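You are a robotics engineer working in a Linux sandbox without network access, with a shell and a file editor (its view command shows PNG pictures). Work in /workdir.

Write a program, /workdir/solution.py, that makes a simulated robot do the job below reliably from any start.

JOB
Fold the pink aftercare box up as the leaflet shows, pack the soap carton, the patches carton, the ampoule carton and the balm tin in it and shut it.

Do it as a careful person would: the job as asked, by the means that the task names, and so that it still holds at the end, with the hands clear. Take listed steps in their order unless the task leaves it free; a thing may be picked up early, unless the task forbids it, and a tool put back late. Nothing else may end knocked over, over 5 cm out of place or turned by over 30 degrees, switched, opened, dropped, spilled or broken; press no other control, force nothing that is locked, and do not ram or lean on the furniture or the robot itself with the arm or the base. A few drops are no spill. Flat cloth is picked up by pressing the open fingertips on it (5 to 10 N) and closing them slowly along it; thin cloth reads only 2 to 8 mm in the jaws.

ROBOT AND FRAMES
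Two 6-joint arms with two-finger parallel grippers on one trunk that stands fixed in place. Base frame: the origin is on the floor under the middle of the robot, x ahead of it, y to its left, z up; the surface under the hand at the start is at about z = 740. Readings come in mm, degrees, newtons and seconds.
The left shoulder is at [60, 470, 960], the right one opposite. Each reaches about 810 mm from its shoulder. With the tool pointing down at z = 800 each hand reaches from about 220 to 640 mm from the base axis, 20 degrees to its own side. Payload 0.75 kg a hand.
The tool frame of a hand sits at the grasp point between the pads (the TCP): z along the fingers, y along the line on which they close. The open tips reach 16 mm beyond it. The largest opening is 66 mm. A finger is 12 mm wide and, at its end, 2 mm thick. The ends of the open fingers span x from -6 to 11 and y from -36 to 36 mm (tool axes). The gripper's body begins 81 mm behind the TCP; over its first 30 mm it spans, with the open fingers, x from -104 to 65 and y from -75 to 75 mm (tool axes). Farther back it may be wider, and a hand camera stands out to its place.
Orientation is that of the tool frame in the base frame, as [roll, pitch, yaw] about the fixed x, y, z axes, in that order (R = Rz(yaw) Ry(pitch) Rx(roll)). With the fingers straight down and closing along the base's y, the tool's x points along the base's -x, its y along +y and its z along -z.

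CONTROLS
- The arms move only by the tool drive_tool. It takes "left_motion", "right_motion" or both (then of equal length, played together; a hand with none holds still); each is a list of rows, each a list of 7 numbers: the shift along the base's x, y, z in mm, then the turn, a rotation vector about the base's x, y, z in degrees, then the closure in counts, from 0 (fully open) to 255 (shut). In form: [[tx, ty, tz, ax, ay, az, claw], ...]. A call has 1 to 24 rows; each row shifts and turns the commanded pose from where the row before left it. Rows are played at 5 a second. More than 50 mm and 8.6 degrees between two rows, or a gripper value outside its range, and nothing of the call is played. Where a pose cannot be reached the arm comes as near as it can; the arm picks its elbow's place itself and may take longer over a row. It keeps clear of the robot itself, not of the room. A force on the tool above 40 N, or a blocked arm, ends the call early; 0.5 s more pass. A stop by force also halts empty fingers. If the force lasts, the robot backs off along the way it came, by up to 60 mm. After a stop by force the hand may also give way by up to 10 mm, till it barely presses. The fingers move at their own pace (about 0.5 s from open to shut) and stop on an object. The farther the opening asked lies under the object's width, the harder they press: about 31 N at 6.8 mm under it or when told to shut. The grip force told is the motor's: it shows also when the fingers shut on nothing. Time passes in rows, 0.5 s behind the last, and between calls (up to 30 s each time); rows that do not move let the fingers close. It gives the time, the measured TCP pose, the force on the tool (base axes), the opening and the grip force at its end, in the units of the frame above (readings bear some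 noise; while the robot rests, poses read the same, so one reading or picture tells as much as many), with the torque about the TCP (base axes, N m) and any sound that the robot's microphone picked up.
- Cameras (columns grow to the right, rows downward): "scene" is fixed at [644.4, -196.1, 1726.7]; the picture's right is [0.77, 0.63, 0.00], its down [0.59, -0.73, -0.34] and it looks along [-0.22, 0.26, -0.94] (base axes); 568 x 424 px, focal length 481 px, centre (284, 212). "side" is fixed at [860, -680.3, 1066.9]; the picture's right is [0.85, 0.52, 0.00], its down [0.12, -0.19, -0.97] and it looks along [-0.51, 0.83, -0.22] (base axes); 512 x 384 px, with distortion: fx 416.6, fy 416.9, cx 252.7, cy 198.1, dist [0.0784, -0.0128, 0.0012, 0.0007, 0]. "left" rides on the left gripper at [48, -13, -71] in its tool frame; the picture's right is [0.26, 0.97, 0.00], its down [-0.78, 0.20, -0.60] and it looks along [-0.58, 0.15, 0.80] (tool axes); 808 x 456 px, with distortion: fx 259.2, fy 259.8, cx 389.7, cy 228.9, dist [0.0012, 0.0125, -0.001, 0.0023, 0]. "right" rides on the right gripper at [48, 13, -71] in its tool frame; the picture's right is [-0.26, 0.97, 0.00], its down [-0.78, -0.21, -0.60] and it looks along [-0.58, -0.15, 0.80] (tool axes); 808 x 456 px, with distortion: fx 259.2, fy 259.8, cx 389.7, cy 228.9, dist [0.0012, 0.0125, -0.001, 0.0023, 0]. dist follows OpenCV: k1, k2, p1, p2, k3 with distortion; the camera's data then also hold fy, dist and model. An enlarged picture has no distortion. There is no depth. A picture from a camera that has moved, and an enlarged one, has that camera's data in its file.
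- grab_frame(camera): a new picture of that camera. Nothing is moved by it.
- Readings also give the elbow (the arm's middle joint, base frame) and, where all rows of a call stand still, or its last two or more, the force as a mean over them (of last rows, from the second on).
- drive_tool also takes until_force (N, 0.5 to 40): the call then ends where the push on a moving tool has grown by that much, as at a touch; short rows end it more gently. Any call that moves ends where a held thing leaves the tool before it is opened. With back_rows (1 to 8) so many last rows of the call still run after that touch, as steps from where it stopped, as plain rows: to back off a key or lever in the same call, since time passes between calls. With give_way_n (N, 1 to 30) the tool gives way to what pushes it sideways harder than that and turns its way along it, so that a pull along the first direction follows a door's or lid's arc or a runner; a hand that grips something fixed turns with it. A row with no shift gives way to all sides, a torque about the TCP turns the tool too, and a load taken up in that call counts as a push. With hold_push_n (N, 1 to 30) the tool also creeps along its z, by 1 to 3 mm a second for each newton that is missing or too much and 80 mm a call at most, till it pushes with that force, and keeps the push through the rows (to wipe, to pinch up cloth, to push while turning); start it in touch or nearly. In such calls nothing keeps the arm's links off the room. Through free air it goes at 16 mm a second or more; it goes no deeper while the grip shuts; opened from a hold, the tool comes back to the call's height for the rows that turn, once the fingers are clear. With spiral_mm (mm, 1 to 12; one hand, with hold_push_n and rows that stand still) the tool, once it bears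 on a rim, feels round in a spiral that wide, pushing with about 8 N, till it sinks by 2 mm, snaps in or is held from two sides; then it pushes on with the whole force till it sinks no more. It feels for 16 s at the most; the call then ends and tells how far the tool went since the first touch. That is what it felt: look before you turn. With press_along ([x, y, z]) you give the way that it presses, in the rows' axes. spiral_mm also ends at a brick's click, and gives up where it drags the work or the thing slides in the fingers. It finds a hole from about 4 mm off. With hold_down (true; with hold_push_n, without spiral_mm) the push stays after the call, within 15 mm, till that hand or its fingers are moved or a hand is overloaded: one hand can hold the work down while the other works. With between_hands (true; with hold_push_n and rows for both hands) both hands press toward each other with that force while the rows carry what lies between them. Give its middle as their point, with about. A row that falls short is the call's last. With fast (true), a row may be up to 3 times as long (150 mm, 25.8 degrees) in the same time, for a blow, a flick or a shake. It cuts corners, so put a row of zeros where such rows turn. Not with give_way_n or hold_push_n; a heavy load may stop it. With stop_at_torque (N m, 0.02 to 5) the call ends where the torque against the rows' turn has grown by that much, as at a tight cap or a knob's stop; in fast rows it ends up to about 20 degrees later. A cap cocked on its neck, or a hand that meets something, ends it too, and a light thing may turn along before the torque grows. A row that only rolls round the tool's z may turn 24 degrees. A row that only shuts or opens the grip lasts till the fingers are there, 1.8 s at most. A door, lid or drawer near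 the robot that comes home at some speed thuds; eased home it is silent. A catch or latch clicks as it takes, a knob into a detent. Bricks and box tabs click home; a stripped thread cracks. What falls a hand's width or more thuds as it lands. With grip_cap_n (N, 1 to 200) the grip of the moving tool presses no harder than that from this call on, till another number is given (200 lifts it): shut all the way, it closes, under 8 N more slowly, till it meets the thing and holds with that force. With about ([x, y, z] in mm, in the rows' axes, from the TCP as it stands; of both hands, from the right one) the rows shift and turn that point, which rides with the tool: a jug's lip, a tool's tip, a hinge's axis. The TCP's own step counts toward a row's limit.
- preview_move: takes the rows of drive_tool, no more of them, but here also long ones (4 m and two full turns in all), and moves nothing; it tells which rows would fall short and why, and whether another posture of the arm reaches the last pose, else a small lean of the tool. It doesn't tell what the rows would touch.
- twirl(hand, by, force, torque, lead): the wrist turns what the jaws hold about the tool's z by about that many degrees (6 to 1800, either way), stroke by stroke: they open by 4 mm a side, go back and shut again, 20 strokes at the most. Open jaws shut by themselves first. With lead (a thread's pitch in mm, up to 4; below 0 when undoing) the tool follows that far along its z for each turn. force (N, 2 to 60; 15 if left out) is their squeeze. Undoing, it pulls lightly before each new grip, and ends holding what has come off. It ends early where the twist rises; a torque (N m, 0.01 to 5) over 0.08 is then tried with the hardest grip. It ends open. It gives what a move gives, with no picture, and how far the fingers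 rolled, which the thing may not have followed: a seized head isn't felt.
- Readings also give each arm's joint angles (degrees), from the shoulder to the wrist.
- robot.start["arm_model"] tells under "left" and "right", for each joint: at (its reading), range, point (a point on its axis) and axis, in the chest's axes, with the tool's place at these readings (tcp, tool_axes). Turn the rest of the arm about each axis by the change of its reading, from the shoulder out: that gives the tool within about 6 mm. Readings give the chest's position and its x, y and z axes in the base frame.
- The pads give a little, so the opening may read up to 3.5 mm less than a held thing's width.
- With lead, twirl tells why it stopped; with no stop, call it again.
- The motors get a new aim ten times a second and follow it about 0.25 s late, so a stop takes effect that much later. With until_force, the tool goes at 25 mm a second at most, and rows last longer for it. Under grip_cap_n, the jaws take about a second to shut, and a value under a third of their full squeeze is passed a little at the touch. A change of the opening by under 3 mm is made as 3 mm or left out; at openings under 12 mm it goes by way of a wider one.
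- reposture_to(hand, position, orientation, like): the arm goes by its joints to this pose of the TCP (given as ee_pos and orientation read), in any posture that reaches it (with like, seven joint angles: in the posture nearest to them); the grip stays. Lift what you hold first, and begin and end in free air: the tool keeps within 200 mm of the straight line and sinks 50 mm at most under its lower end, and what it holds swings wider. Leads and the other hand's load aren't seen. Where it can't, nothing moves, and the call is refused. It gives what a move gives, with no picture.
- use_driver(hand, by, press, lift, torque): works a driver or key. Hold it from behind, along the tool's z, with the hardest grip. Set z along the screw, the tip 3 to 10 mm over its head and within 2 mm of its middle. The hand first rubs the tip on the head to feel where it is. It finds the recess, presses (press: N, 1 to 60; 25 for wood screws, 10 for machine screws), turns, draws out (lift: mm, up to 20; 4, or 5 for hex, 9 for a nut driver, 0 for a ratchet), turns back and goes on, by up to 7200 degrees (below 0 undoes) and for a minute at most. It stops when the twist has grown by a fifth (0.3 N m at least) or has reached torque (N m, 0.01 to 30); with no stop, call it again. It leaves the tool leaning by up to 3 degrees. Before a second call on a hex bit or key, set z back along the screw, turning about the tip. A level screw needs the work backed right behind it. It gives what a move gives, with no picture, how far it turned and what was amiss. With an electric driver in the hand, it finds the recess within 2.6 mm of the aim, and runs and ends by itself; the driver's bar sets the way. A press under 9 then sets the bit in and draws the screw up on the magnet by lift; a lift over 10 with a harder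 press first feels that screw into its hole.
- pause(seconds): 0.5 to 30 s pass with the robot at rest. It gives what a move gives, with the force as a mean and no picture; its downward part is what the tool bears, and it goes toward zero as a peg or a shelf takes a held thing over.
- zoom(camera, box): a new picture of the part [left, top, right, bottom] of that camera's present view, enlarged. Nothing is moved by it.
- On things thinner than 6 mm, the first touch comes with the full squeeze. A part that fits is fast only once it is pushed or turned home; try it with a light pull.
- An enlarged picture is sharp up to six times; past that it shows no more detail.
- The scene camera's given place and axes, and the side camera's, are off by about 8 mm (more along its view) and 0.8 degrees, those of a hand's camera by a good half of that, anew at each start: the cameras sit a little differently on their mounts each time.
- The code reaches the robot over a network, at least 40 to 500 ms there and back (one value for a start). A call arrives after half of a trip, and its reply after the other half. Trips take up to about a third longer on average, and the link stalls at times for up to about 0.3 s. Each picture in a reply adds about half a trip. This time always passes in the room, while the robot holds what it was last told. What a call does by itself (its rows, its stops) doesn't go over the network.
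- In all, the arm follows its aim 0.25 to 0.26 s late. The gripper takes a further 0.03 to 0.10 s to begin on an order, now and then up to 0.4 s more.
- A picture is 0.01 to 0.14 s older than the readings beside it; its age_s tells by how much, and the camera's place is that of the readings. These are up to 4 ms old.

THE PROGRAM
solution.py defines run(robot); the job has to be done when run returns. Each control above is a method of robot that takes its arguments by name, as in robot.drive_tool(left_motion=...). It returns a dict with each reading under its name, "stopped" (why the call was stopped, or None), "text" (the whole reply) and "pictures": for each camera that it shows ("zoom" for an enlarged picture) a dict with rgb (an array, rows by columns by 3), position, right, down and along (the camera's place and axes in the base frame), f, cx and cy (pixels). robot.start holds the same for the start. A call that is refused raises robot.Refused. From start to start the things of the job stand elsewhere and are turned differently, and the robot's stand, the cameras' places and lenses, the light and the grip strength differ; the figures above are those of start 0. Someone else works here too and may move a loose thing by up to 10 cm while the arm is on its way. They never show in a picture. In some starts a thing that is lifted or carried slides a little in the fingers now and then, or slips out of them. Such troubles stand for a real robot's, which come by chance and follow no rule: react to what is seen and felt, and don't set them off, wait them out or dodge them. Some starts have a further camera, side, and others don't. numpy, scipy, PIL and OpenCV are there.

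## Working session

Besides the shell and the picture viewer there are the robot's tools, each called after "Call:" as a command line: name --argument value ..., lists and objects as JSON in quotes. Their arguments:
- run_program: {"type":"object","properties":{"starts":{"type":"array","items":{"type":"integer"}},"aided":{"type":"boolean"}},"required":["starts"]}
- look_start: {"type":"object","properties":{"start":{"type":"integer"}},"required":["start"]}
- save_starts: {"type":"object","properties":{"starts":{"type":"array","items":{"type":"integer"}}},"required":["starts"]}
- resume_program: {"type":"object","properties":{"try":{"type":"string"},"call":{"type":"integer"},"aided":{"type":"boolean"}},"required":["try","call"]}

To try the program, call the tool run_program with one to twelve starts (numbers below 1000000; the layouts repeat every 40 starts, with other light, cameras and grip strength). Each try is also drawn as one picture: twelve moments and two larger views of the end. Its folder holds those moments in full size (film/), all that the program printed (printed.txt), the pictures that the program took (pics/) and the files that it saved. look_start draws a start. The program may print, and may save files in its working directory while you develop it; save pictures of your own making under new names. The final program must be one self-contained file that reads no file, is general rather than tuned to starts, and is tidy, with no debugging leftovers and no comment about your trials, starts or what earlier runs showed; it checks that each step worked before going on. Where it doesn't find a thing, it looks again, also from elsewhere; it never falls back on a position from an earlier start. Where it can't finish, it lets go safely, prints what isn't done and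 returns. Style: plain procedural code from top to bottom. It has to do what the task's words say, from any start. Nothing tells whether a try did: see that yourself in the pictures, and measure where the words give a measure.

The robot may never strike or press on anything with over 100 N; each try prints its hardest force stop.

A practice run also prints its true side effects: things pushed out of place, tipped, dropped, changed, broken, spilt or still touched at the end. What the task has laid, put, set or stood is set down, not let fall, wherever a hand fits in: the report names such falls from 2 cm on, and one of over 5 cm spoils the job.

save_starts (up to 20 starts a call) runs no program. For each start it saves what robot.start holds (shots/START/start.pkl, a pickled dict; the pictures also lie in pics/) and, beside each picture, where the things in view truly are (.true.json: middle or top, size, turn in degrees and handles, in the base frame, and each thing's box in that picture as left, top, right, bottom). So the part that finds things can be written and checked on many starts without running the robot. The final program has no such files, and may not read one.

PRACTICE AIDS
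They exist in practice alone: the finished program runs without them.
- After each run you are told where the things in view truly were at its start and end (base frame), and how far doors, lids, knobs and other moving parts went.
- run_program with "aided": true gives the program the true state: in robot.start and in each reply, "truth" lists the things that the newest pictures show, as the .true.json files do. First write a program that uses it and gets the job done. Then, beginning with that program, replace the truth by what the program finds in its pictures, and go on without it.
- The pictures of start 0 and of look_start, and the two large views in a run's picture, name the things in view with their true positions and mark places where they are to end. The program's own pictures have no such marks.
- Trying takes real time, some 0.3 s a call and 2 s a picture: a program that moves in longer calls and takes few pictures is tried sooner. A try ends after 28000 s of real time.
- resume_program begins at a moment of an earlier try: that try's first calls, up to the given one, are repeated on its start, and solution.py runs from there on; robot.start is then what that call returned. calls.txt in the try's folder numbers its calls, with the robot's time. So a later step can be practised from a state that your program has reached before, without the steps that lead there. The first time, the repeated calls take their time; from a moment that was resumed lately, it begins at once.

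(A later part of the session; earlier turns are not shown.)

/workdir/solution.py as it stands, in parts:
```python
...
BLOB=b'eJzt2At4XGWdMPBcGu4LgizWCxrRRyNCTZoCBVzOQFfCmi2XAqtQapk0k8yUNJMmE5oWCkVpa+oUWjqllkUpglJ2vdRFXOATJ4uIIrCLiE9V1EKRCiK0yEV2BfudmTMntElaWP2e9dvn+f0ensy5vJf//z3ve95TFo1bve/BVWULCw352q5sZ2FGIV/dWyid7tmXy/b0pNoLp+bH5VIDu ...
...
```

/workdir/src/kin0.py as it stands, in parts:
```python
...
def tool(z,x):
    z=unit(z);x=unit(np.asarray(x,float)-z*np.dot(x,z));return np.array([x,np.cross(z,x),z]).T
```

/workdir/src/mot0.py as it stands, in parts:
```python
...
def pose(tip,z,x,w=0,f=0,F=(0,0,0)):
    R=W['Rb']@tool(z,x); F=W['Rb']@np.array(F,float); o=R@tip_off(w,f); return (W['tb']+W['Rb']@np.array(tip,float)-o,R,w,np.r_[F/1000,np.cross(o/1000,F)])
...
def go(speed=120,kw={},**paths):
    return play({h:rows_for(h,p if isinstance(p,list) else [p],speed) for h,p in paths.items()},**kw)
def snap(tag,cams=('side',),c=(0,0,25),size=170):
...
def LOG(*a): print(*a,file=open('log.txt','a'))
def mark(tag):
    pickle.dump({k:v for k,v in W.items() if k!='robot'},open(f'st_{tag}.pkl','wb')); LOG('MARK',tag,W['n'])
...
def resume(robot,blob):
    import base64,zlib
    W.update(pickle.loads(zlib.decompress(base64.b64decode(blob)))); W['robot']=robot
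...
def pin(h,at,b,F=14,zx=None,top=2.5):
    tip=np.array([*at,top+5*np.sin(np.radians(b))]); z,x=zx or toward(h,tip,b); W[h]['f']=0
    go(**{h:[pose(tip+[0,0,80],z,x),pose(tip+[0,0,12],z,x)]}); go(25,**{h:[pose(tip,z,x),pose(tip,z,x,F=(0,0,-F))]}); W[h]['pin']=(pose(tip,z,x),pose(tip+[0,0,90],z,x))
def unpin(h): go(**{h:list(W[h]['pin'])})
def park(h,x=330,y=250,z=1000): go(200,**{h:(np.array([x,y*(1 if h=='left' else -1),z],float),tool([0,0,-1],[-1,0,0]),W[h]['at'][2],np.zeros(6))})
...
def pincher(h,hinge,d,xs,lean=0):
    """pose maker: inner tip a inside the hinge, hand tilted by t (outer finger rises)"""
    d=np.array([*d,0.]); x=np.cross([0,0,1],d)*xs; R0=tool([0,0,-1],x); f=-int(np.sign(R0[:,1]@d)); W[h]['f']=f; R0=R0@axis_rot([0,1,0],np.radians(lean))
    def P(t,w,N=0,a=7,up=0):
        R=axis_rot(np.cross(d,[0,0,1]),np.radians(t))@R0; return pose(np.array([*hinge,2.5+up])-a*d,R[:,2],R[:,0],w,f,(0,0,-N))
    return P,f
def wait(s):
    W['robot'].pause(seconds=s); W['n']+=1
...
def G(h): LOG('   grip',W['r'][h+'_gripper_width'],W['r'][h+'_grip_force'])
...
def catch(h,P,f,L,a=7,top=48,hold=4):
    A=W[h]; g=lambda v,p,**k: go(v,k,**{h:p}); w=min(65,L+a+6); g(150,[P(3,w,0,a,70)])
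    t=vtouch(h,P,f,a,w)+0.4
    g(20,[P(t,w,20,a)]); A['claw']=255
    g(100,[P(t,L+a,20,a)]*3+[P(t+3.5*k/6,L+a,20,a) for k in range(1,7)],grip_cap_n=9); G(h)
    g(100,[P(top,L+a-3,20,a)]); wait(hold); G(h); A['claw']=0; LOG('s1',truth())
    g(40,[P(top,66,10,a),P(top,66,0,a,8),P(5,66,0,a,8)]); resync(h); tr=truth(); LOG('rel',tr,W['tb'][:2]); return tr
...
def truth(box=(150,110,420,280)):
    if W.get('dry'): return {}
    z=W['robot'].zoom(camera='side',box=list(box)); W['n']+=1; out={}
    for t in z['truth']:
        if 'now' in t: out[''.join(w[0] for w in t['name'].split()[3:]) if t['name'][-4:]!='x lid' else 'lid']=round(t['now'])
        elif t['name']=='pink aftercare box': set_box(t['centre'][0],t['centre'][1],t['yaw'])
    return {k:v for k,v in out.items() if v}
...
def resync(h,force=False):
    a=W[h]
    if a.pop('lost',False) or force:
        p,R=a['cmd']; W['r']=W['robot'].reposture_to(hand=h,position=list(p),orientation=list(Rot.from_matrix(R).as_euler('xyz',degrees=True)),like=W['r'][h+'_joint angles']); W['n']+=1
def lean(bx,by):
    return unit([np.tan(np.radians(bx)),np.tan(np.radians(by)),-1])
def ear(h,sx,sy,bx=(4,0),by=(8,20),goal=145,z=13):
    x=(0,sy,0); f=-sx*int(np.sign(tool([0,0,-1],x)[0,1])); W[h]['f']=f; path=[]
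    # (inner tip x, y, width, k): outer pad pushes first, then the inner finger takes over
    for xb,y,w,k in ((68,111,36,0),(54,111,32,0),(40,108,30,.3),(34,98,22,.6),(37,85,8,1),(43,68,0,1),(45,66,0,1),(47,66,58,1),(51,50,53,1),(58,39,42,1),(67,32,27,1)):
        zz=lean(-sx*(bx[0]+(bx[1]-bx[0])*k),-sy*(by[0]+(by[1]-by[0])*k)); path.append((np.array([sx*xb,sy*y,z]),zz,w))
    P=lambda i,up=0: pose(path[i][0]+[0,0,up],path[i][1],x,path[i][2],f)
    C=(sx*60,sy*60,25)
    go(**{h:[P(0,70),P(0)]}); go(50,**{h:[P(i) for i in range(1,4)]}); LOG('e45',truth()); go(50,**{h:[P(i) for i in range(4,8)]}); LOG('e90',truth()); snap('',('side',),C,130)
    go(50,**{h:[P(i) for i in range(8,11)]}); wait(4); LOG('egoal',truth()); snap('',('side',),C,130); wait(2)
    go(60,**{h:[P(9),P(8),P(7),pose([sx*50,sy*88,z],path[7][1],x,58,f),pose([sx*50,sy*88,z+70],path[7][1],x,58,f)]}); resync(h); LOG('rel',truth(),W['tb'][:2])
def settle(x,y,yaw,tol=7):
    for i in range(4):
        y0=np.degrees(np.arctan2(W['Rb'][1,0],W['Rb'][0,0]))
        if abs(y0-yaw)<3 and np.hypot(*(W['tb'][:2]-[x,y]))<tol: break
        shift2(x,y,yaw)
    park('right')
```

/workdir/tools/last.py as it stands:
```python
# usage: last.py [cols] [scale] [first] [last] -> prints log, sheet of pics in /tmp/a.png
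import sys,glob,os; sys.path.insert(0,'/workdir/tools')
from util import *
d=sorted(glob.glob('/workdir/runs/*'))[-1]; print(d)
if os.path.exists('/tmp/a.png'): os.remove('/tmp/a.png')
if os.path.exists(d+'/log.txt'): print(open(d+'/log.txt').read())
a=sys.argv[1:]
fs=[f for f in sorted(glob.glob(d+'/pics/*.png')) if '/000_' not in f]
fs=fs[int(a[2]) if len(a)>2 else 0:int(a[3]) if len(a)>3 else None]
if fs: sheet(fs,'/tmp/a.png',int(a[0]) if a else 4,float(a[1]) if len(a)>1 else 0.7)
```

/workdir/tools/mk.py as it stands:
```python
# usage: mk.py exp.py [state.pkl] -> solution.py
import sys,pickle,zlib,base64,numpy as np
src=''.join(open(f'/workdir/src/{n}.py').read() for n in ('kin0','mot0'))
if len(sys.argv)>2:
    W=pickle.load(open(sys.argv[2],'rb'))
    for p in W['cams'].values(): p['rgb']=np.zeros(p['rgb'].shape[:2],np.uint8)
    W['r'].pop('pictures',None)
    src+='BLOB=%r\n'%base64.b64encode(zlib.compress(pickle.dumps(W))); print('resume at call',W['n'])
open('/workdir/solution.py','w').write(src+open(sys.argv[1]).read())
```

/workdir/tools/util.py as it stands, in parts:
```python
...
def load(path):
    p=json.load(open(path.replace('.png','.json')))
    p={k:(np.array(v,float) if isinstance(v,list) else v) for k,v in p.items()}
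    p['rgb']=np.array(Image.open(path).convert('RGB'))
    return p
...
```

Call:
resume_program --try "033_start5" --call 255 --aided true

```text
start 5: the program ran to its end; ended at 578 s after 59 calls; force stops 0; side effects: care box is still touched; picture: runs/034_start5/film.png
truly, at the start (base frame, mm): pink aftercare box middle [338.0, 89.0, 741.0], turned -21.0 degrees; soap carton middle [477.0, -87.0, 758.0], turned -48.0 degrees; pink aftercare box inside top [339.0, 91.0, 743.0], turned -21.0 degrees; patches carton middle [626.0, -88.0, 757.0], turned -48.0 degrees; ampoule carton middle [559.0, -13.0, 757.0], turned -48.0 degrees; balm tin middle [544.0, -161.0, 757.0], turned -48.0 degrees; pink aftercare box back wall middle [371.0, 176.0, 741.0], turned to -0.0 degrees (shut 90.0, open 0.0); pink aftercare box front wall middle [306.0, 3.0, 741.0], turned to -0.0 degrees (shut 90.0, open 0.0); pink aftercare box left side middle [233.0, 129.0, 741.0], turned to -0.0 degrees (shut 90.0, open 0.0); pink aftercare box right side middle [443.0, 50.0, 741.0], turned to -0.0 degrees (shut 90.0, open 0.0); pink aftercare box left back ear middle [266.0, 215.0, 741.0], turned to 0.0 degrees (shut 90.0, open 0.0); pink aftercare box wall top middle [295.0, -24.0, 741.0], turned to -0.0 degrees (shut 90.0, open 0.0); pink aftercare box right back ear middle [475.0, 136.0, 741.0], turned to 0.0 degrees (shut 90.0, open 0.0); pink aftercare box left front ear middle [201.0, 42.0, 741.0], turned to -0.0 degrees (shut 90.0, open 0.0); pink aftercare box right front ear middle [410.0, -37.0, 741.0], turned to -0.0 degrees (shut 90.0, open 0.0); pink aftercare box inner wall middle [285.0, -51.0, 741.0], turned to -0.0 degrees (shut 90.0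, open 0.0)
truly, at the end (base frame, mm): pink aftercare box middle [400.0, 146.0, 741.0], turned -28.0 degrees; soap carton middle [480.0, -94.0, 758.0], turned -46.0 degrees; pink aftercare box inside top [401.0, 147.0, 743.0], turned -28.0 degrees; patches carton middle [628.0, -90.0, 757.0], turned -46.0 degrees; ampoule carton middle [559.0, -18.0, 757.0], turned -46.0 degrees; balm tin middle [549.0, -166.0, 757.0], turned -46.0 degrees; pink aftercare box left front ear middle [277.0, 107.0, 767.0], turned to 1.2 degrees (shut 90.0, open 0.0); pink aftercare box back wall middle [444.0, 227.0, 741.0], turned to 0.0 degrees (shut 90.0, open 0.0); pink aftercare box left side middle [321.0, 189.0, 767.0], turned to 81.2 degrees (shut 90.0, open 0.0); pink aftercare box front wall middle [357.0, 64.0, 741.0], turned to -0.0 degrees (shut 90.0, open 0.0); pink aftercare box left back ear middle [364.0, 270.0, 767.0], turned to -0.5 degrees (shut 90.0, open 0.0); pink aftercare box wall top middle [343.0, 39.0, 743.0], turned to 27.0 degrees (shut 90.0, open 0.0); pink aftercare box right back ear middle [525.0, 183.0, 766.0], turned to -6.1 degrees (shut 90.0, open 0.0); pink aftercare box inner wall middle [331.0, 18.0, 757.0], turned to 3.0 degrees (shut 90.0, open 0.0); pink aftercare box right side middle [479.0, 103.0, 767.0], turned to 83.2 degrees (shut 90.0, open 0.0); pink aftercare box lid middle [485.0, 304.0, 742.0], turned to -0.0 degrees (shut 90.0, open 0.0)
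truly, parts that move: pink aftercare box back wall turns from 90 (shut) to 0 (open) degrees: -0 at the start, -0.1 to 0.1 on the way, 0 at the end; pink aftercare box front wall turns from 90 (shut) to 0 (open) degrees: -0 at the start, -1.7 to 0.2 on the way, -0 at the end; pink aftercare box left side turns from 90 (shut) to 0 (open) degrees: -0 at the start, -0 to 97.8 on the way, 81.2 at the end; pink aftercare box right side turns from 90 (shut) to 0 (open) degrees: -0 at the start, -0 to 142.8 on the way, 83.2 at the end; pink aftercare box left back ear turns from 90 (shut) to 0 (open) degrees: 0 at the start, -0.5 to 0 on the way, -0.5 at the end; pink aftercare box wall top turns from 90 (shut) to 0 (open) degrees: -0 at the start, -0 to 58.5 on the way, 27 at the end; pink aftercare box right back ear turns from 90 (shut) to 0 (open) degrees: 0 at the start, -18.3 to 0 on the way, -6.1 at the end; pink aftercare box left front ear turns from 90 (shut) to 0 (open) degrees: -0 at the start, -0 to 3.8 on the way, 1.2 at the end
unreachable right 11 [314. 152. 772.] [67. 70. 27.  5. 62.  4.]
```

```bash
cd /workdir; python - <<'EOF'
import re
s=open('tools/last.py').read()
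s=s.replace("if '/000_' not in f]","if '/000_' not in f and (len(a)<5 or a[4] in f) and not wide(f)]").replace("a=sys.argv[1:]","a=sys.argv[1:]\ndef wide(f):\n    j=json.load(open(f.replace('.png','.json'))); return 'side' in f or ('zoom' in f and j['f']<900)")
open('tools/last.py','w').write(s)
EOF
python tools/last.py 3 0.7 | cut -c1-200 | grep -v '^ [0-9]'
```

```text
/workdir/runs/034_start5
box [376.0, 115.0, 742.0] -27.0
box [377.0, 116.0, 742.0] -29.0
V 0.9 -2.0 0.2 0.9 -3.5
   grip 59.4 7.6
   grip 51.8 7.5
s1 {'iw': 14, 'wt': 38, 'lfe': 1, 'rfe': -6, 'ls': 80, 'rs': 83, 'rbe': -6}
rel {'iw': 1, 'wt': 16, 'lfe': 1, 'rfe': -6, 'ls': 80, 'rs': 83, 'rbe': -6} [383. 124.]
V 1.0 -2.0 -0.1 0.6 -3.4
   grip 57.4 7.8
   grip 49.2 4.4
s1 {'iw': 15, 'wt': 56, 'lfe': 1, 'rfe': -6, 'ls': 80, 'rs': 83, 'rbe': -6}
rel {'iw': 3, 'wt': 28, 'lfe': 1, 'rfe': -6, 'ls': 80, 'rs': 83} [385. 130.]
MARK iw 295
e45 {'rfe': 1, 'wt': 28, 'iw': 3, 'rbe': -6, 'ls': 80, 'rs': 90}
e90 {'rfe': -3, 'rs': 84, 'wt': 28, 'ls': 80, 'rbe': -6, 'iw': 3}
egoal {'rs': 84, 'rfe': -3, 'ls': 80, 'rbe': -6, 'wt': 28, 'iw': 3}
rel {'rfe': -3, 'ls': 80, 'rbe': -6, 'rs': 84, 'iw': 3, 'wt': 28} [389. 140.]
MARK fr 308
e45 {'lfe': 1, 'wt': 27, 'iw': 3, 'ls': 98, 'rbe': -6, 'rs': 84}
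e90 {'lfe': 1, 'ls': 81, 'wt': 27, 'rbe': -6, 'iw': 3, 'rs': 83}
unreachable right 11 [314. 152. 772.] [67. 70. 27.  5. 62.  4.]
```

View /tmp/a.png

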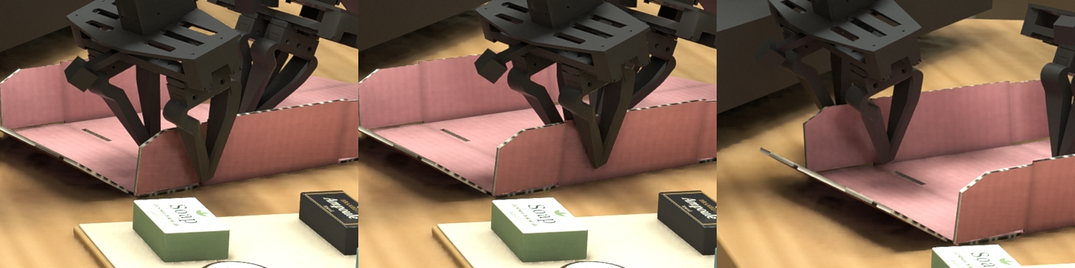

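```bash
cd /workdir; cat > exp/e5.py <<'EOF'
def main(robot):
    resume(robot,BLOB); settle(378,115,-32)
    pin('left',(0,45),0,18,(lean(0,-22),(0,-1,0))); truth(); mark('pin')
    ear('right',1,-1); mark('fr')
    ear('right',-1,-1,(-6,-6),(3,20),z=15); mark('fl')
EOF
python tools/mk.py exp/e5.py runs/033_start5/st_iw.pkl
```

```text
resume at call 255
```

Call:
resume_program --try "033_start5" --call 255 --aided true

```text
start 5: the program ran to its end; ended at 556 s after 48 calls; force stops 0; side effects: care box is still touched; picture: runs/035_start5/film.png
truly, at the start (base frame, mm): pink aftercare box middle [338.0, 89.0, 741.0], turned -21.0 degrees; soap carton middle [477.0, -87.0, 758.0], turned -48.0 degrees; pink aftercare box inside top [339.0, 91.0, 743.0], turned -21.0 degrees; patches carton middle [626.0, -88.0, 757.0], turned -48.0 degrees; ampoule carton middle [559.0, -13.0, 757.0], turned -48.0 degrees; balm tin middle [544.0, -161.0, 757.0], turned -48.0 degrees; pink aftercare box back wall middle [371.0, 176.0, 741.0], turned to -0.0 degrees (shut 90.0, open 0.0); pink aftercare box front wall middle [306.0, 3.0, 741.0], turned to -0.0 degrees (shut 90.0, open 0.0); pink aftercare box left side middle [233.0, 129.0, 741.0], turned to -0.0 degrees (shut 90.0, open 0.0); pink aftercare box right side middle [443.0, 50.0, 741.0], turned to -0.0 degrees (shut 90.0, open 0.0); pink aftercare box left back ear middle [266.0, 215.0, 741.0], turned to 0.0 degrees (shut 90.0, open 0.0); pink aftercare box wall top middle [295.0, -24.0, 741.0], turned to -0.0 degrees (shut 90.0, open 0.0); pink aftercare box right back ear middle [475.0, 136.0, 741.0], turned to 0.0 degrees (shut 90.0, open 0.0); pink aftercare box left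 front ear middle [201.0, 42.0, 741.0], turned to -0.0 degrees (shut 90.0, open 0.0); pink aftercare box right front ear middle [410.0, -37.0, 741.0], turned to -0.0 degrees (shut 90.0, open 0.0); pink aftercare box inner wall middle [285.0, -51.0, 741.0], turned to -0.0 degrees (shut 90.0, open 0.0)
truly, at the end (base frame, mm): pink aftercare box middle [395.0, 134.0, 741.0], turned -30.0 degrees; soap carton middle [480.0, -94.0, 758.0], turned -46.0 degrees; pink aftercare box inside top [396.0, 136.0, 743.0], turned -30.0 degrees; patches carton middle [628.0, -90.0, 757.0], turned -46.0 degrees; ampoule carton middle [559.0, -18.0, 757.0], turned -46.0 degrees; balm tin middle [549.0, -166.0, 757.0], turned -46.0 degrees; pink aftercare box back wall middle [441.0, 214.0, 741.0], turned to 0.0 degrees (shut 90.0, open 0.0); pink aftercare box left front ear middle [280.0, 96.0, 768.0], turned to 20.8 degrees (shut 90.0, open 0.0); pink aftercare box left back ear middle [363.0, 259.0, 767.0], turned to -0.5 degrees (shut 90.0, open 0.0); pink aftercare box left side middle [317.0, 180.0, 767.0], turned to 81.3 degrees (shut 90.0, open 0.0); pink aftercare box right side middle [474.0, 89.0, 767.0], turned to 79.1 degrees (shut 90.0, open 0.0); pink aftercare box right back ear middle [523.0, 166.0, 766.0], turned to -6.0 degrees (shut 90.0, open 0.0); pink aftercare box front wall middle [349.0, 55.0, 742.0], turned to 0.0 degrees (shut 90.0, open 0.0); pink aftercare box wall top middle [334.0, 30.0, 742.0], turned to 0.9 degrees (shut 90.0, open 0.0); pink aftercare box lid middle [485.0, 290.0, 742.0], turned to -0.0 degrees (shut 90.0, open 0.0); pink aftercare box inner wall middle [320.0, 5.0, 742.0], turned to 0.2 degrees (shut 90.0, open 0.0)
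truly, parts that move: pink aftercare box back wall turns from 90 (shut) to 0 (open) degrees: -0 at the start, -0 to -0 on the way, 0 at the end; pink aftercare box front wall turns from 90 (shut) to 0 (open) degrees: -0 at the start, -0 to -0 on the way, 0 at the end; pink aftercare box left side turns from 90 (shut) to 0 (open) degrees: -0 at the start, -0 to 93.6 on the way, 81.3 at the end; pink aftercare box right side turns from 90 (shut) to 0 (open) degrees: -0 at the start, -0 to 86 on the way, 79.1 at the end; pink aftercare box left back ear turns from 90 (shut) to 0 (open) degrees: 0 at the start, -0.5 to 0 on the way, -0.5 at the end; pink aftercare box wall top turns from 90 (shut) to 0 (open) degrees: -0 at the start, -0 to 1 on the way, 0.9 at the end; pink aftercare box right back ear turns from 90 (shut) to 0 (open) degrees: 0 at the start, -6.1 to 0 on the way, -6 at the end; pink aftercare box left front ear turns from 90 (shut) to 0 (open) degrees: -0 at the start, -0 to 31.8 on the way, 20.8 at the end
```

```bash
cd /workdir; python tools/last.py 4 0.7 | sed 's/{.box.: \(\[[^]]*\]\).*}/\1/' | cut -c1-200
```

```text
/workdir/runs/035_start5
box [376.0, 114.0, 742.0] -26.0
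box [378.0, 117.0, 742.0] -28.0
box [374.0, 116.0, 742.0] -30.0
MARK pin 277
e45 {'rfe': 43, 'wt': 1, 'ls': 80, 'rbe': -6, 'rs': 86}
e90 {'rfe': 31, 'wt': 1, 'rs': 79, 'ls': 80, 'rbe': -6}
 283 [384.0, 123.0, 741.0, -23.0, 0] ('l', [-4.0, 44.7, 3.1], [0.8, 2.6, 26.2]) ('r', [33.0, -79.3, 12.4], [-4.1, -3.8, 1.5])
egoal {'rs': 79, 'rfe': 31, 'ls': 80, 'rbe': -6, 'wt': 1}
 287 [385.0, 123.0, 741.0, -24.0, 0] ('l', [-5.6, 44.2, 3.1], [0.3, 2.8, 26.0]) ('r', [68.4, -28.4, 12.9], [-7.6, -10.2, 2.6])
rel {'rfe': 31, 'ls': 80, 'rbe': -6, 'rs': 79, 'wt': 1} [385. 123.]
MARK fr 290
e45 {'lfe': 32, 'wt': 1, 'ls': 94, 'rbe': -6, 'rs': 79}
e90 {'lfe': 21, 'wt': 1, 'ls': 81, 'rs': 79, 'rbe': -6}
 296 [396.0, 135.0, 741.0, -30.0, 0] ('l', [-9.7, 39.5, 3.0], [2.3, 7.2, 25.5]) ('r', [-43.7, -84.7, 9.8], [4.9, 8.9, -4.7])
egoal {'ls': 82, 'lfe': 21, 'rs': 79, 'rbe': -6, 'wt': 1}
 300 [395.0, 135.0, 741.0, -30.0, 0] ('l', [-8.8, 39.7, 3.0], [2.6, 5.4, 25.1]) ('r', [-68.7, -27.9, 14.5], [-5.4, -12.5, 2.7])
rel {'lfe': 21, 'ls': 81, 'rs': 79, 'rbe': -6, 'wt': 1} [395. 134.]
MARK fl 303
```

View /tmp/a.png

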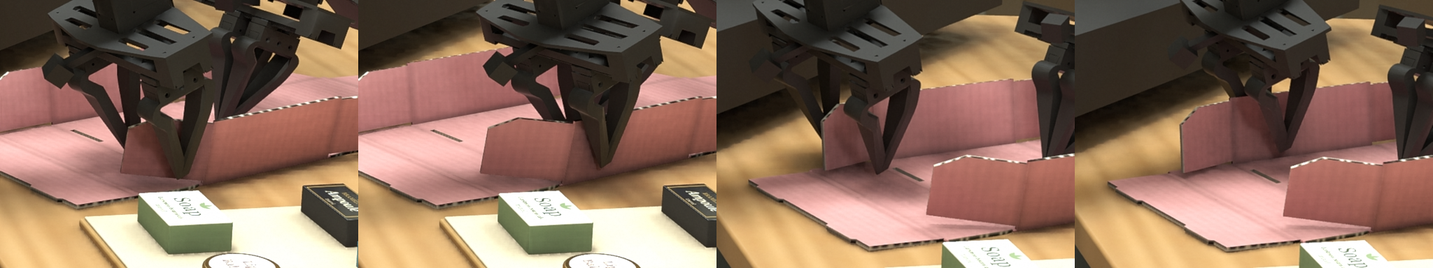

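```bash
cd /workdir; python - <<'EOF'
s=open('src/mot0.py').read()
i=s.index('def ear('); j=s.index('def settle')
s=s[:i]+'''def ear(h,sx,sy,bx=(4,-14),by=(8,20),goal=130,z=14,r=45,w=30):
    x=(0,sy,0); f=sx*int(np.sign(tool([0,0,-1],x)[0,1])); W[h]['f']=f
    def P(e,F=0,up=0):
        k=np.clip((e-60)/70,0,1); k2=np.clip(e/70,0,1); zz=lean(-sx*(bx[0]+(bx[1]-bx[0])*k),-sy*(by[0]+(by[1]-by[0])*k2)); c,s=np.cos(np.radians(e)),np.sin(np.radians(e))
        u=np.array([-sx*s,sy*c,0]); n=np.array([sx*c,sy*s,0])
        pts=np.array([[i*(5+.32*d),f*(0.1*d,2+.47*d)[j],-d] for d in (0,30) for i in (-1,1) for j in (0,1)])@tool(zz,x).T
        return pose(np.array([sx*88.5,sy*63.3,z+up])+r*u+(1.2-(pts@n).min())*n,zz,x,w,f,-F*n)
    C=(sx*60,sy*60,25)
    go(**{h:[P(-18,0,70),P(-18)]}); go(40,**{h:[P(0),P(20,1),P(40,1.5),P(60,1.5)]}); LOG('e60',truth()); go(40,**{h:[P(75,2),P(90,2)]}); LOG('e90',truth())
    go(40,**{h:[P(e,2) for e in np.linspace(90,goal,4)[1:]]}); wait(3); LOG('egoal',truth()); snap('',('side',),C,130); wait(3)
    go(60,**{h:[P(e) for e in (110,90,70,55)]+[P(55,0,70)]}); resync(h); LOG('rel',truth(),W['tb'][:2])
'''+s[j:]
open('src/mot0.py','w').write(s)
EOF
cat > exp/e5.py <<'EOF'
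def main(robot):
    resume(robot,BLOB)
    ear('right',1,-1); mark('fr')
    ear('right',-1,-1,(-6,-14),(3,20),z=16); mark('fl')
EOF
python tools/mk.py exp/e5.py runs/035_start5/st_pin.pkl;  python tools/dry.py | tr '\n' ' '| cut -c1-1000
```

```text
resume at call 277
e60 e90 egoal  rel   call 285 {'rplat': 8}   call 286 {'rplat': 13} e60 e90   call 288 {'hands': 23} egoal  rel  
```

Call:
resume_program --try "035_start5" --call 277 --aided true

```text
start 5: the program ran to its end; ended at 551 s after 24 calls; force stops 0; side effects: care box is still touched; picture: runs/036_start5/film.png
truly, at the start (base frame, mm): pink aftercare box middle [338.0, 89.0, 741.0], turned -21.0 degrees; soap carton middle [477.0, -87.0, 758.0], turned -48.0 degrees; pink aftercare box inside top [339.0, 91.0, 743.0], turned -21.0 degrees; patches carton middle [626.0, -88.0, 757.0], turned -48.0 degrees; ampoule carton middle [559.0, -13.0, 757.0], turned -48.0 degrees; balm tin middle [544.0, -161.0, 757.0], turned -48.0 degrees; pink aftercare box back wall middle [371.0, 176.0, 741.0], turned to -0.0 degrees (shut 90.0, open 0.0); pink aftercare box front wall middle [306.0, 3.0, 741.0], turned to -0.0 degrees (shut 90.0, open 0.0); pink aftercare box left side middle [233.0, 129.0, 741.0], turned to -0.0 degrees (shut 90.0, open 0.0); pink aftercare box right side middle [443.0, 50.0, 741.0], turned to -0.0 degrees (shut 90.0, open 0.0); pink aftercare box left back ear middle [266.0, 215.0, 741.0], turned to 0.0 degrees (shut 90.0, open 0.0); pink aftercare box wall top middle [295.0, -24.0, 741.0], turned to -0.0 degrees (shut 90.0, open 0.0); pink aftercare box right back ear middle [475.0, 136.0, 741.0], turned to 0.0 degrees (shut 90.0, open 0.0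); pink aftercare box left front ear middle [201.0, 42.0, 741.0], turned to -0.0 degrees (shut 90.0, open 0.0); pink aftercare box right front ear middle [410.0, -37.0, 741.0], turned to -0.0 degrees (shut 90.0, open 0.0); pink aftercare box inner wall middle [285.0, -51.0, 741.0], turned to -0.0 degrees (shut 90.0, open 0.0)
truly, at the end (base frame, mm): pink aftercare box middle [374.0, 115.0, 741.0], turned -30.0 degrees; soap carton middle [480.0, -94.0, 758.0], turned -46.0 degrees; pink aftercare box inside top [375.0, 117.0, 743.0], turned -30.0 degrees; patches carton middle [628.0, -90.0, 757.0], turned -46.0 degrees; ampoule carton middle [559.0, -18.0, 757.0], turned -46.0 degrees; balm tin middle [549.0, -166.0, 757.0], turned -46.0 degrees; pink aftercare box back wall middle [420.0, 196.0, 741.0], turned to 0.0 degrees (shut 90.0, open 0.0); pink aftercare box left front ear middle [285.0, 87.0, 773.0], turned to 78.7 degrees (shut 90.0, open 0.0); pink aftercare box left back ear middle [339.0, 241.0, 766.0], turned to -0.5 degrees (shut 90.0, open 0.0); pink aftercare box left side middle [294.0, 161.0, 767.0], turned to 77.1 degrees (shut 90.0, open 0.0); pink aftercare box front wall middle [329.0, 35.0, 742.0], turned to 0.0 degrees (shut 90.0, open 0.0); pink aftercare box right back ear middle [502.0, 148.0, 766.0], turned to -6.1 degrees (shut 90.0, open 0.0); pink aftercare box wall top middle [315.0, 10.0, 742.0], turned to 0.9 degrees (shut 90.0, open 0.0); pink aftercare box right side middle [454.0, 70.0, 767.0], turned to 78.0 degrees (shut 90.0, open 0.0); pink aftercare box inner wall middle [301.0, -15.0, 742.0], turned to 0.2 degrees (shut 90.0, open 0.0); pink aftercare box right front ear middle [396.0, 24.0, 772.0], turned to 78.8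 degrees (shut 90.0, open 0.0)
truly, parts that move: pink aftercare box back wall turns from 90 (shut) to 0 (open) degrees: -0 at the start, -0 to -0 on the way, 0 at the end; pink aftercare box front wall turns from 90 (shut) to 0 (open) degrees: -0 at the start, -0 to -0 on the way, 0 at the end; pink aftercare box left side turns from 90 (shut) to 0 (open) degrees: -0 at the start, -0 to 92.1 on the way, 77.1 at the end; pink aftercare box right side turns from 90 (shut) to 0 (open) degrees: -0 at the start, -0 to 85.9 on the way, 78 at the end; pink aftercare box left back ear turns from 90 (shut) to 0 (open) degrees: 0 at the start, -0.5 to 0 on the way, -0.5 at the end; pink aftercare box wall top turns from 90 (shut) to 0 (open) degrees: -0 at the start, -0 to 1 on the way, 0.9 at the end; pink aftercare box right back ear turns from 90 (shut) to 0 (open) degrees: 0 at the start, -6.1 to 0 on the way, -6.1 at the end; pink aftercare box left front ear turns from 90 (shut) to 0 (open) degrees: -0 at the start, -0 to 134.1 on the way, 78.7 at the end
```

```bash
cd /workdir; python tools/last.py 4 0.7 | sed 's/{.box.: \(\[[^]]*\]\).*}/\1/' | cut -c1-200
```

```text
/workdir/runs/036_start5
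e60 {'rfe': 61, 'wt': 1, 'ls': 80, 'rs': 86, 'rbe': -6}
e90 {'rfe': 96, 'wt': 1, 'rs': 81, 'ls': 80, 'rbe': -6, 'lfe': 1}
egoal {'rfe': 134, 'rs': 78, 'wt': 1, 'ls': 80, 'rbe': -6}
 286 [375.0, 115.0, 741.0, -30.0, 0] ('l', [-5.8, 45.3, 3.1], [-0.5, 0.2, 22.9]) ('r', [52.6, -37.1, 16.5], [-3.5, -5.7, 2.7])
rel {'rfe': 79, 'ls': 80, 'rbe': -6, 'wt': 1, 'rs': 78} [375. 115.]
MARK fr 289
e60 {'lfe': 60, 'wt': 1, 'ls': 92, 'rfe': 79, 'rbe': -6, 'rs': 78}
e90 {'lfe': 96, 'wt': 1, 'rfe': 79, 'ls': 81, 'rbe': -6, 'rs': 78}
egoal {'lfe': 134, 'ls': 77, 'wt': 1, 'rfe': 79, 'rbe': -6, 'rs': 78}
 298 [374.0, 115.0, 741.0, -30.0, 0] ('l', [-5.2, 45.9, 3.1], [-1.4, 0.0, 25.6]) ('r', [-54.7, -37.5, 16.6], [-5.6, -9.0, 2.2])
rel {'lfe': 79, 'ls': 77, 'rbe': -6, 'wt': 1, 'rs': 78, 'rfe': 79} [374. 115.]
MARK fl 301
```

View /tmp/a.png

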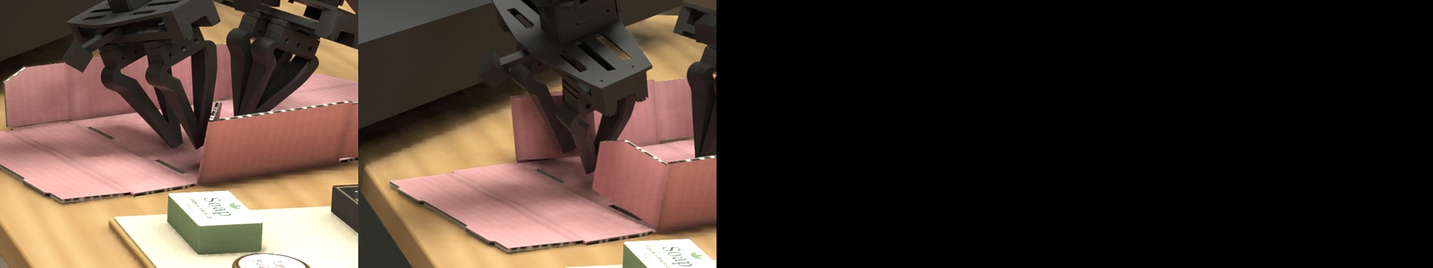

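```bash
cd /workdir
cat >> src/mot0.py <<'EOF'
def front_geo(phi,T,r):
    d=lambda a: np.array([-np.cos(np.radians(a)),np.sin(np.radians(a))])
    return np.array([-66.5,1.2])+51.2*d(phi)+6.8*d((phi+T)/2)+r*d(T)+1.2*d(T-90)
def front_up(h='right',x0=8,T0=18):
    x=(-1,0,0); f=-int(np.sign(tool([0,0,-1],x)[1,1])); W[h]['f']=f; C=(0,-70,35)
    def P(phi,T,b=16,F=0,w=30,d=(0,0)):
        t=np.radians(b+6); up=np.array([-np.sin(t),np.cos(t)]); k=np.clip((T-(b+60))/30,0,1)
        p=(front_geo(phi,T,48.5)-11*up)*(1-k)+k*front_geo(phi,T,38)+d
        return pose([x0,*p],lean(0,b),x,w,f,F*np.array([0,np.sin(np.radians(T)),np.cos(np.radians(T))]))
    go(**{h:[P(0,T0,d=(-10,70)),P(0,T0,d=(-10,10))]}); go(30,**{h:[P(0,T0,d=(-10,0)),P(0,T0,d=(1,0))]}); LOG('touch',truth())
    go(40,**{h:[P(T*0.45-8*(1-T/90),T,F=1.5) for T in (30,45,60,75,90)]}); LOG('T90',truth()); snap('',('side',),C,130)
    go(40,**{h:[P(min(88,T*0.45),T,F=2.5) for T in (110,130,150,170,190,205)]}); wait(3); LOG('T205',truth()); snap('',('side',),C,130); wait(3)
    go(60,**{h:[P(min(88,T*0.45),T) for T in (190,170,150,130,110)]+[P(50,110,d=(-15,40))]}); resync(h); tr=truth(); LOG('rel',tr,W['tb'][:2]); snap('',('side',),C,130); return tr
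def front_roll(phi0,T0,h='right',x0=8):
    x=(-1,0,0); f=int(np.sign(tool([0,0,-1],x)[1,1])); W[h]['f']=f; C=(0,-70,35)
    def P(phi,T,b=10,F=0,w=66,d=(0,0),r=36):
        p=front_geo(phi,T,r)+d; return pose([x0,*p],lean(0,b),x,w,f,F*np.array([0,np.sin(np.radians(T)),np.cos(np.radians(T))]))
    go(**{h:[P(phi0,T0,16,d=(-15,40)),P(phi0,T0,16,d=(-12,4))]})
    go(40,**{h:[P(np.interp(T,(T0,195),(phi0,90)),T,np.interp(T,(130,200),(16,8)),F=2) for T in np.linspace(T0+10,205,6)]}); LOG('T205',truth()); snap('',('side',),C,130)
    wf=lambda T,r=36: front_geo(90,T,r)[0]+68
    go(30,**{h:[P(90,210,6,2,wf(210))]}); LOG('held',truth()); mark('held')
    go(30,dict(grip_cap_n=25),**{h:[P(90,T,2,2,wf(T)) for T in (225,240,250)]}); G(h); LOG('T250',truth()); snap('',('side',),C,130)
    go(20,**{h:[P(90,T,2,0,wf(T)) for T in (260,270)]}); G(h); LOG('T270',truth()); W[h]['claw']=255
    go(20,**{h:[P(90,270,2,0,9)]*4}); G(h); LOG('pinch',truth()); snap('',('side',h),C,130); wait(4); W[h]['claw']=0
    go(30,**{h:[P(90,270,2,0,40,(15,0)),P(90,270,8,0,40,(15,70))]}); resync(h); LOG('rel',truth(),W['tb'][:2]); snap('',('side',h),C,130)
EOF
cat > exp/e5.py <<'EOF'
def main(robot):
    resume(robot,BLOB); park('right'); unpin('left')
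    for k in range(2):
        P,f=pincher('left',(0,-117.7),(0,-1),-1); tr=catch('left',P,f,55.3,5,45); go(left=P(5,66,0,4,80))
        if tr.get('iw',10)+tr.get('wt',0)>9: break
    settle(368,100,-31,10)
    pin('left',(-45,50),0,18,(lean(10,-22),(0,-1,0))); truth(); mark('iw')
    tr=front_up(T0=tr.get('iw',10)+tr.get('wt',8)); mark('up')
    front_roll(tr.get('fw',52),tr.get('fw',52)+tr.get('wt',33)+tr.get('iw',33)); mark('rolled')
EOF
python tools/mk.py exp/e5.py runs/036_start5/st_fl.pkl;  python tools/dry.py | tr '\n' ' '| cut -c1-1000
```

```text
resume at call 301
V s1 rel touch T90  T205  rel  T205  held   call 332 {'rreach': 10, 'rlim': 7} T250    call 333 {'rlim': 9} T270   call 334 {'rlim': 10} pinch    call 336 {'rlim': 10} rel   
```

Call:
resume_program --try "036_start5" --call 301 --aided true

```text
start 5: the program ran to its end; ended at 652 s after 58 calls; force stops 0; side effects: care box is still touched; picture: runs/037_start5/film.png
truly, at the start (base frame, mm): pink aftercare box middle [338.0, 89.0, 741.0], turned -21.0 degrees; soap carton middle [477.0, -87.0, 758.0], turned -48.0 degrees; pink aftercare box inside top [339.0, 91.0, 743.0], turned -21.0 degrees; patches carton middle [626.0, -88.0, 757.0], turned -48.0 degrees; ampoule carton middle [559.0, -13.0, 757.0], turned -48.0 degrees; balm tin middle [544.0, -161.0, 757.0], turned -48.0 degrees; pink aftercare box back wall middle [371.0, 176.0, 741.0], turned to -0.0 degrees (shut 90.0, open 0.0); pink aftercare box front wall middle [306.0, 3.0, 741.0], turned to -0.0 degrees (shut 90.0, open 0.0); pink aftercare box left side middle [233.0, 129.0, 741.0], turned to -0.0 degrees (shut 90.0, open 0.0); pink aftercare box right side middle [443.0, 50.0, 741.0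], turned to -0.0 degrees (shut 90.0, open 0.0); pink aftercare box left back ear middle [266.0, 215.0, 741.0], turned to 0.0 degrees (shut 90.0, open 0.0); pink aftercare box wall top middle [295.0, -24.0, 741.0], turned to -0.0 degrees (shut 90.0, open 0.0); pink aftercare box right back ear middle [475.0, 136.0, 741.0], turned to 0.0 degrees (shut 90.0, open 0.0); pink aftercare box left front ear middle [201.0, 42.0, 741.0], turned to -0.0 degrees (shut 90.0, open 0.0); pink aftercare box right front ear middle [410.0, -37.0, 741.0], turned to -0.0 degrees (shut 90.0, open 0.0); pink aftercare box inner wall middle [285.0, -51.0, 741.0], turned to -0.0 degrees (shut 90.0, open 0.0)
truly, at the end (base frame, mm): pink aftercare box middle [373.0, 103.0, 741.0], turned -30.0 degrees; soap carton middle [480.0, -94.0, 758.0], turned -46.0 degrees; pink aftercare box inside top [374.0, 104.0, 743.0], turned -30.0 degrees; patches carton middle [628.0, -90.0, 757.0], turned -46.0 degrees; ampoule carton middle [559.0, -18.0, 757.0], turned -46.0 degrees; balm tin middle [549.0, -166.0, 757.0], turned -46.0 degrees; pink aftercare box inner wall middle [333.0, 34.0, 803.0], turned to 73.0 degrees (shut 90.0, open 0.0); pink aftercare box left back ear middle [341.0, 227.0, 767.0], turned to -0.5 degrees (shut 90.0, open 0.0); pink aftercare box wall top middle [323.0, 17.0, 785.0], turned to 20.1 degrees (shut 90.0, open 0.0); pink aftercare box back wall middle [419.0, 182.0, 742.0], turned to 0.1 degrees (shut 90.0, open 0.0); pink aftercare box left side middle [295.0, 148.0, 767.0], turned to 81.4 degrees (shut 90.0, open 0.0); pink aftercare box front wall middle [332.0, 31.0, 762.0], turned to 51.8 degrees (shut 90.0, open 0.0); pink aftercare box right front ear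 middle [392.0, 14.0, 770.0], turned to 82.4 degrees (shut 90.0, open 0.0); pink aftercare box left front ear middle [286.0, 75.0, 771.0], turned to 80.7 degrees (shut 90.0, open 0.0); pink aftercare box right side middle [450.0, 58.0, 767.0], turned to 83.6 degrees (shut 90.0, open 0.0); pink aftercare box left lid wing middle [377.0, 311.0, 742.0], turned to 0.1 degrees (shut 90.0, open 0.0)
truly, parts that move: pink aftercare box back wall turns from 90 (shut) to 0 (open) degrees: -0 at the start, -0 to 0.1 on the way, 0.1 at the end; pink aftercare box front wall turns from 90 (shut) to 0 (open) degrees: -0 at the start, -0.2 to 91.7 on the way, 51.8 at the end; pink aftercare box left side turns from 90 (shut) to 0 (open) degrees: -0 at the start, -0 to 92.1 on the way, 81.4 at the end; pink aftercare box right side turns from 90 (shut) to 0 (open) degrees: -0 at the start, -0 to 87.1 on the way, 83.6 at the end; pink aftercare box left back ear turns from 90 (shut) to 0 (open) degrees: 0 at the start, -0.5 to 0 on the way, -0.5 at the end; pink aftercare box wall top turns from 90 (shut) to 0 (open) degrees: -0 at the start, -0 to 39.2 on the way, 20.1 at the end; pink aftercare box right back ear turns from 90 (shut) to 0 (open) degrees: 0 at the start, -6.1 to 0 on the way, -6.1 at the end; pink aftercare box left front ear turns from 90 (shut) to 0 (open) degrees: -0 at the start, -0 to 134.1 on the way, 80.7 at the end
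```

```bash
cd /workdir; python tools/last.py 4 0.7 | sed 's/{.box.: \(\[[^]]*\]\).*}/\1/' | cut -c1-200
```

```text
/workdir/runs/037_start5
V 1.1 -1.8 -0.0 0.8 -3.4
   grip 57.8 7.6
   grip 52.8 6.6
s1 {'iw': 16, 'wt': 33, 'lfe': 79, 'rfe': 79, 'ls': 77, 'rs': 78, 'rbe': -6}
rel {'iw': 3, 'wt': 14, 'lfe': 79, 'rfe': 79, 'ls': 77, 'rs': 78, 'rbe': -6} [377. 119.]
box [370.0, 103.0, 742.0] -31.0
MARK iw 325
touch {'iw': 2, 'wt': 11, 'ls': 77, 'rfe': 79, 'lfe': 78}
T90 {'iw': 14, 'wt': 34, 'ls': 77, 'fw': 43, 'rfe': 79, 'lfe': 78}
 331 [371.0, 101.0, 741.0, -31.0, 0] ('l', [-51.7, 51.8, 3.1], [-0.1, 1.8, 26.2]) ('r', [6.8, -105.0, 77.8], [-5.4, -9.3, 2.9])
T205 {'iw': 73, 'wt': 26, 'fw': 92, 'ls': 81, 'rfe': 96, 'lfe': 99, 'rs': 81}
 335 [373.0, 102.0, 741.0, -30.0, 0] ('l', [-51.7, 52.0, 2.8], [-0.2, 2.3, 25.6]) ('r', [4.9, -30.2, 60.1], [-4.7, -9.3, 25.2])
rel {'ls': 81, 'iw': 47, 'wt': 17, 'fw': 51, 'rfe': 82, 'lfe': 80} [373. 102.]
 339 [373.0, 102.0, 741.0, -30.0, 0] ('l', [-51.8, 51.7, 2.9], [-1.9, 3.4, 30.0]) ('r', [6.9, -102.8, 119.4], [4.7, 8.2, -2.3])
MARK up 339
T205 {'wt': 23, 'iw': 77, 'fw': 92, 'rfe': 98, 'ls': 81, 'lfe': 97, 'rs': 81}
 343 [373.0, 102.0, 741.0, -30.0, 0] ('l', [-51.7, 51.8, 2.9], [-1.6, 3.4, 26.4]) ('r', [6.7, -21.8, 51.9], [-5.8, -10.1, 11.1])
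held {'iw': 91, 'wt': 28, 'fw': 89, 'rfe': 90, 'ls': 82, 'lfe': 90, 'rs': 82}
MARK held 345
   grip 29.0 21.6
T250 {'wt': 25, 'iw': 107, 'fw': 89, 'rfe': 90, 'ls': 83, 'lfe': 90, 'rs': 83}
 348 [373.0, 102.0, 741.0, -30.0, 0] ('l', [-51.6, 51.8, 2.9], [-0.3, 2.3, 26.3]) ('r', [6.7, -37.1, 37.0], [2.9, 7.1, 10.9])
   grip 20.5 20.6
T270 {'wt': 30, 'iw': 114, 'fw': 90, 'rfe': 90, 'ls': 85, 'lfe': 90, 'rs': 85}
   grip 17.5 19.4
pinch {'wt': 32, 'iw': 118, 'fw': 90, 'rfe': 91, 'ls': 86, 'lfe': 91, 'rs': 86}
 354 [373.0, 102.0, 741.0, -30.0, 0] ('l', [-51.7, 51.9, 2.9], [-1.5, 3.6, 26.1]) ('r', [6.8, -47.8, 36.8], [-8.6, -14.3, 12.8])
rel {'iw': 73, 'wt': 20, 'ls': 81, 'fw': 52, 'rfe': 82, 'lfe': 81, 'rs': 84} [373. 103.]
 359 [373.0, 103.0, 741.0, -30.0, 0] ('l', [-51.1, 50.9, 2.9], [-1.1, 2.9, 29.4]) ('r', [7.6, -43.0, 80.5], [5.3, 10.9, -2.0])
MARK rolled 359
```

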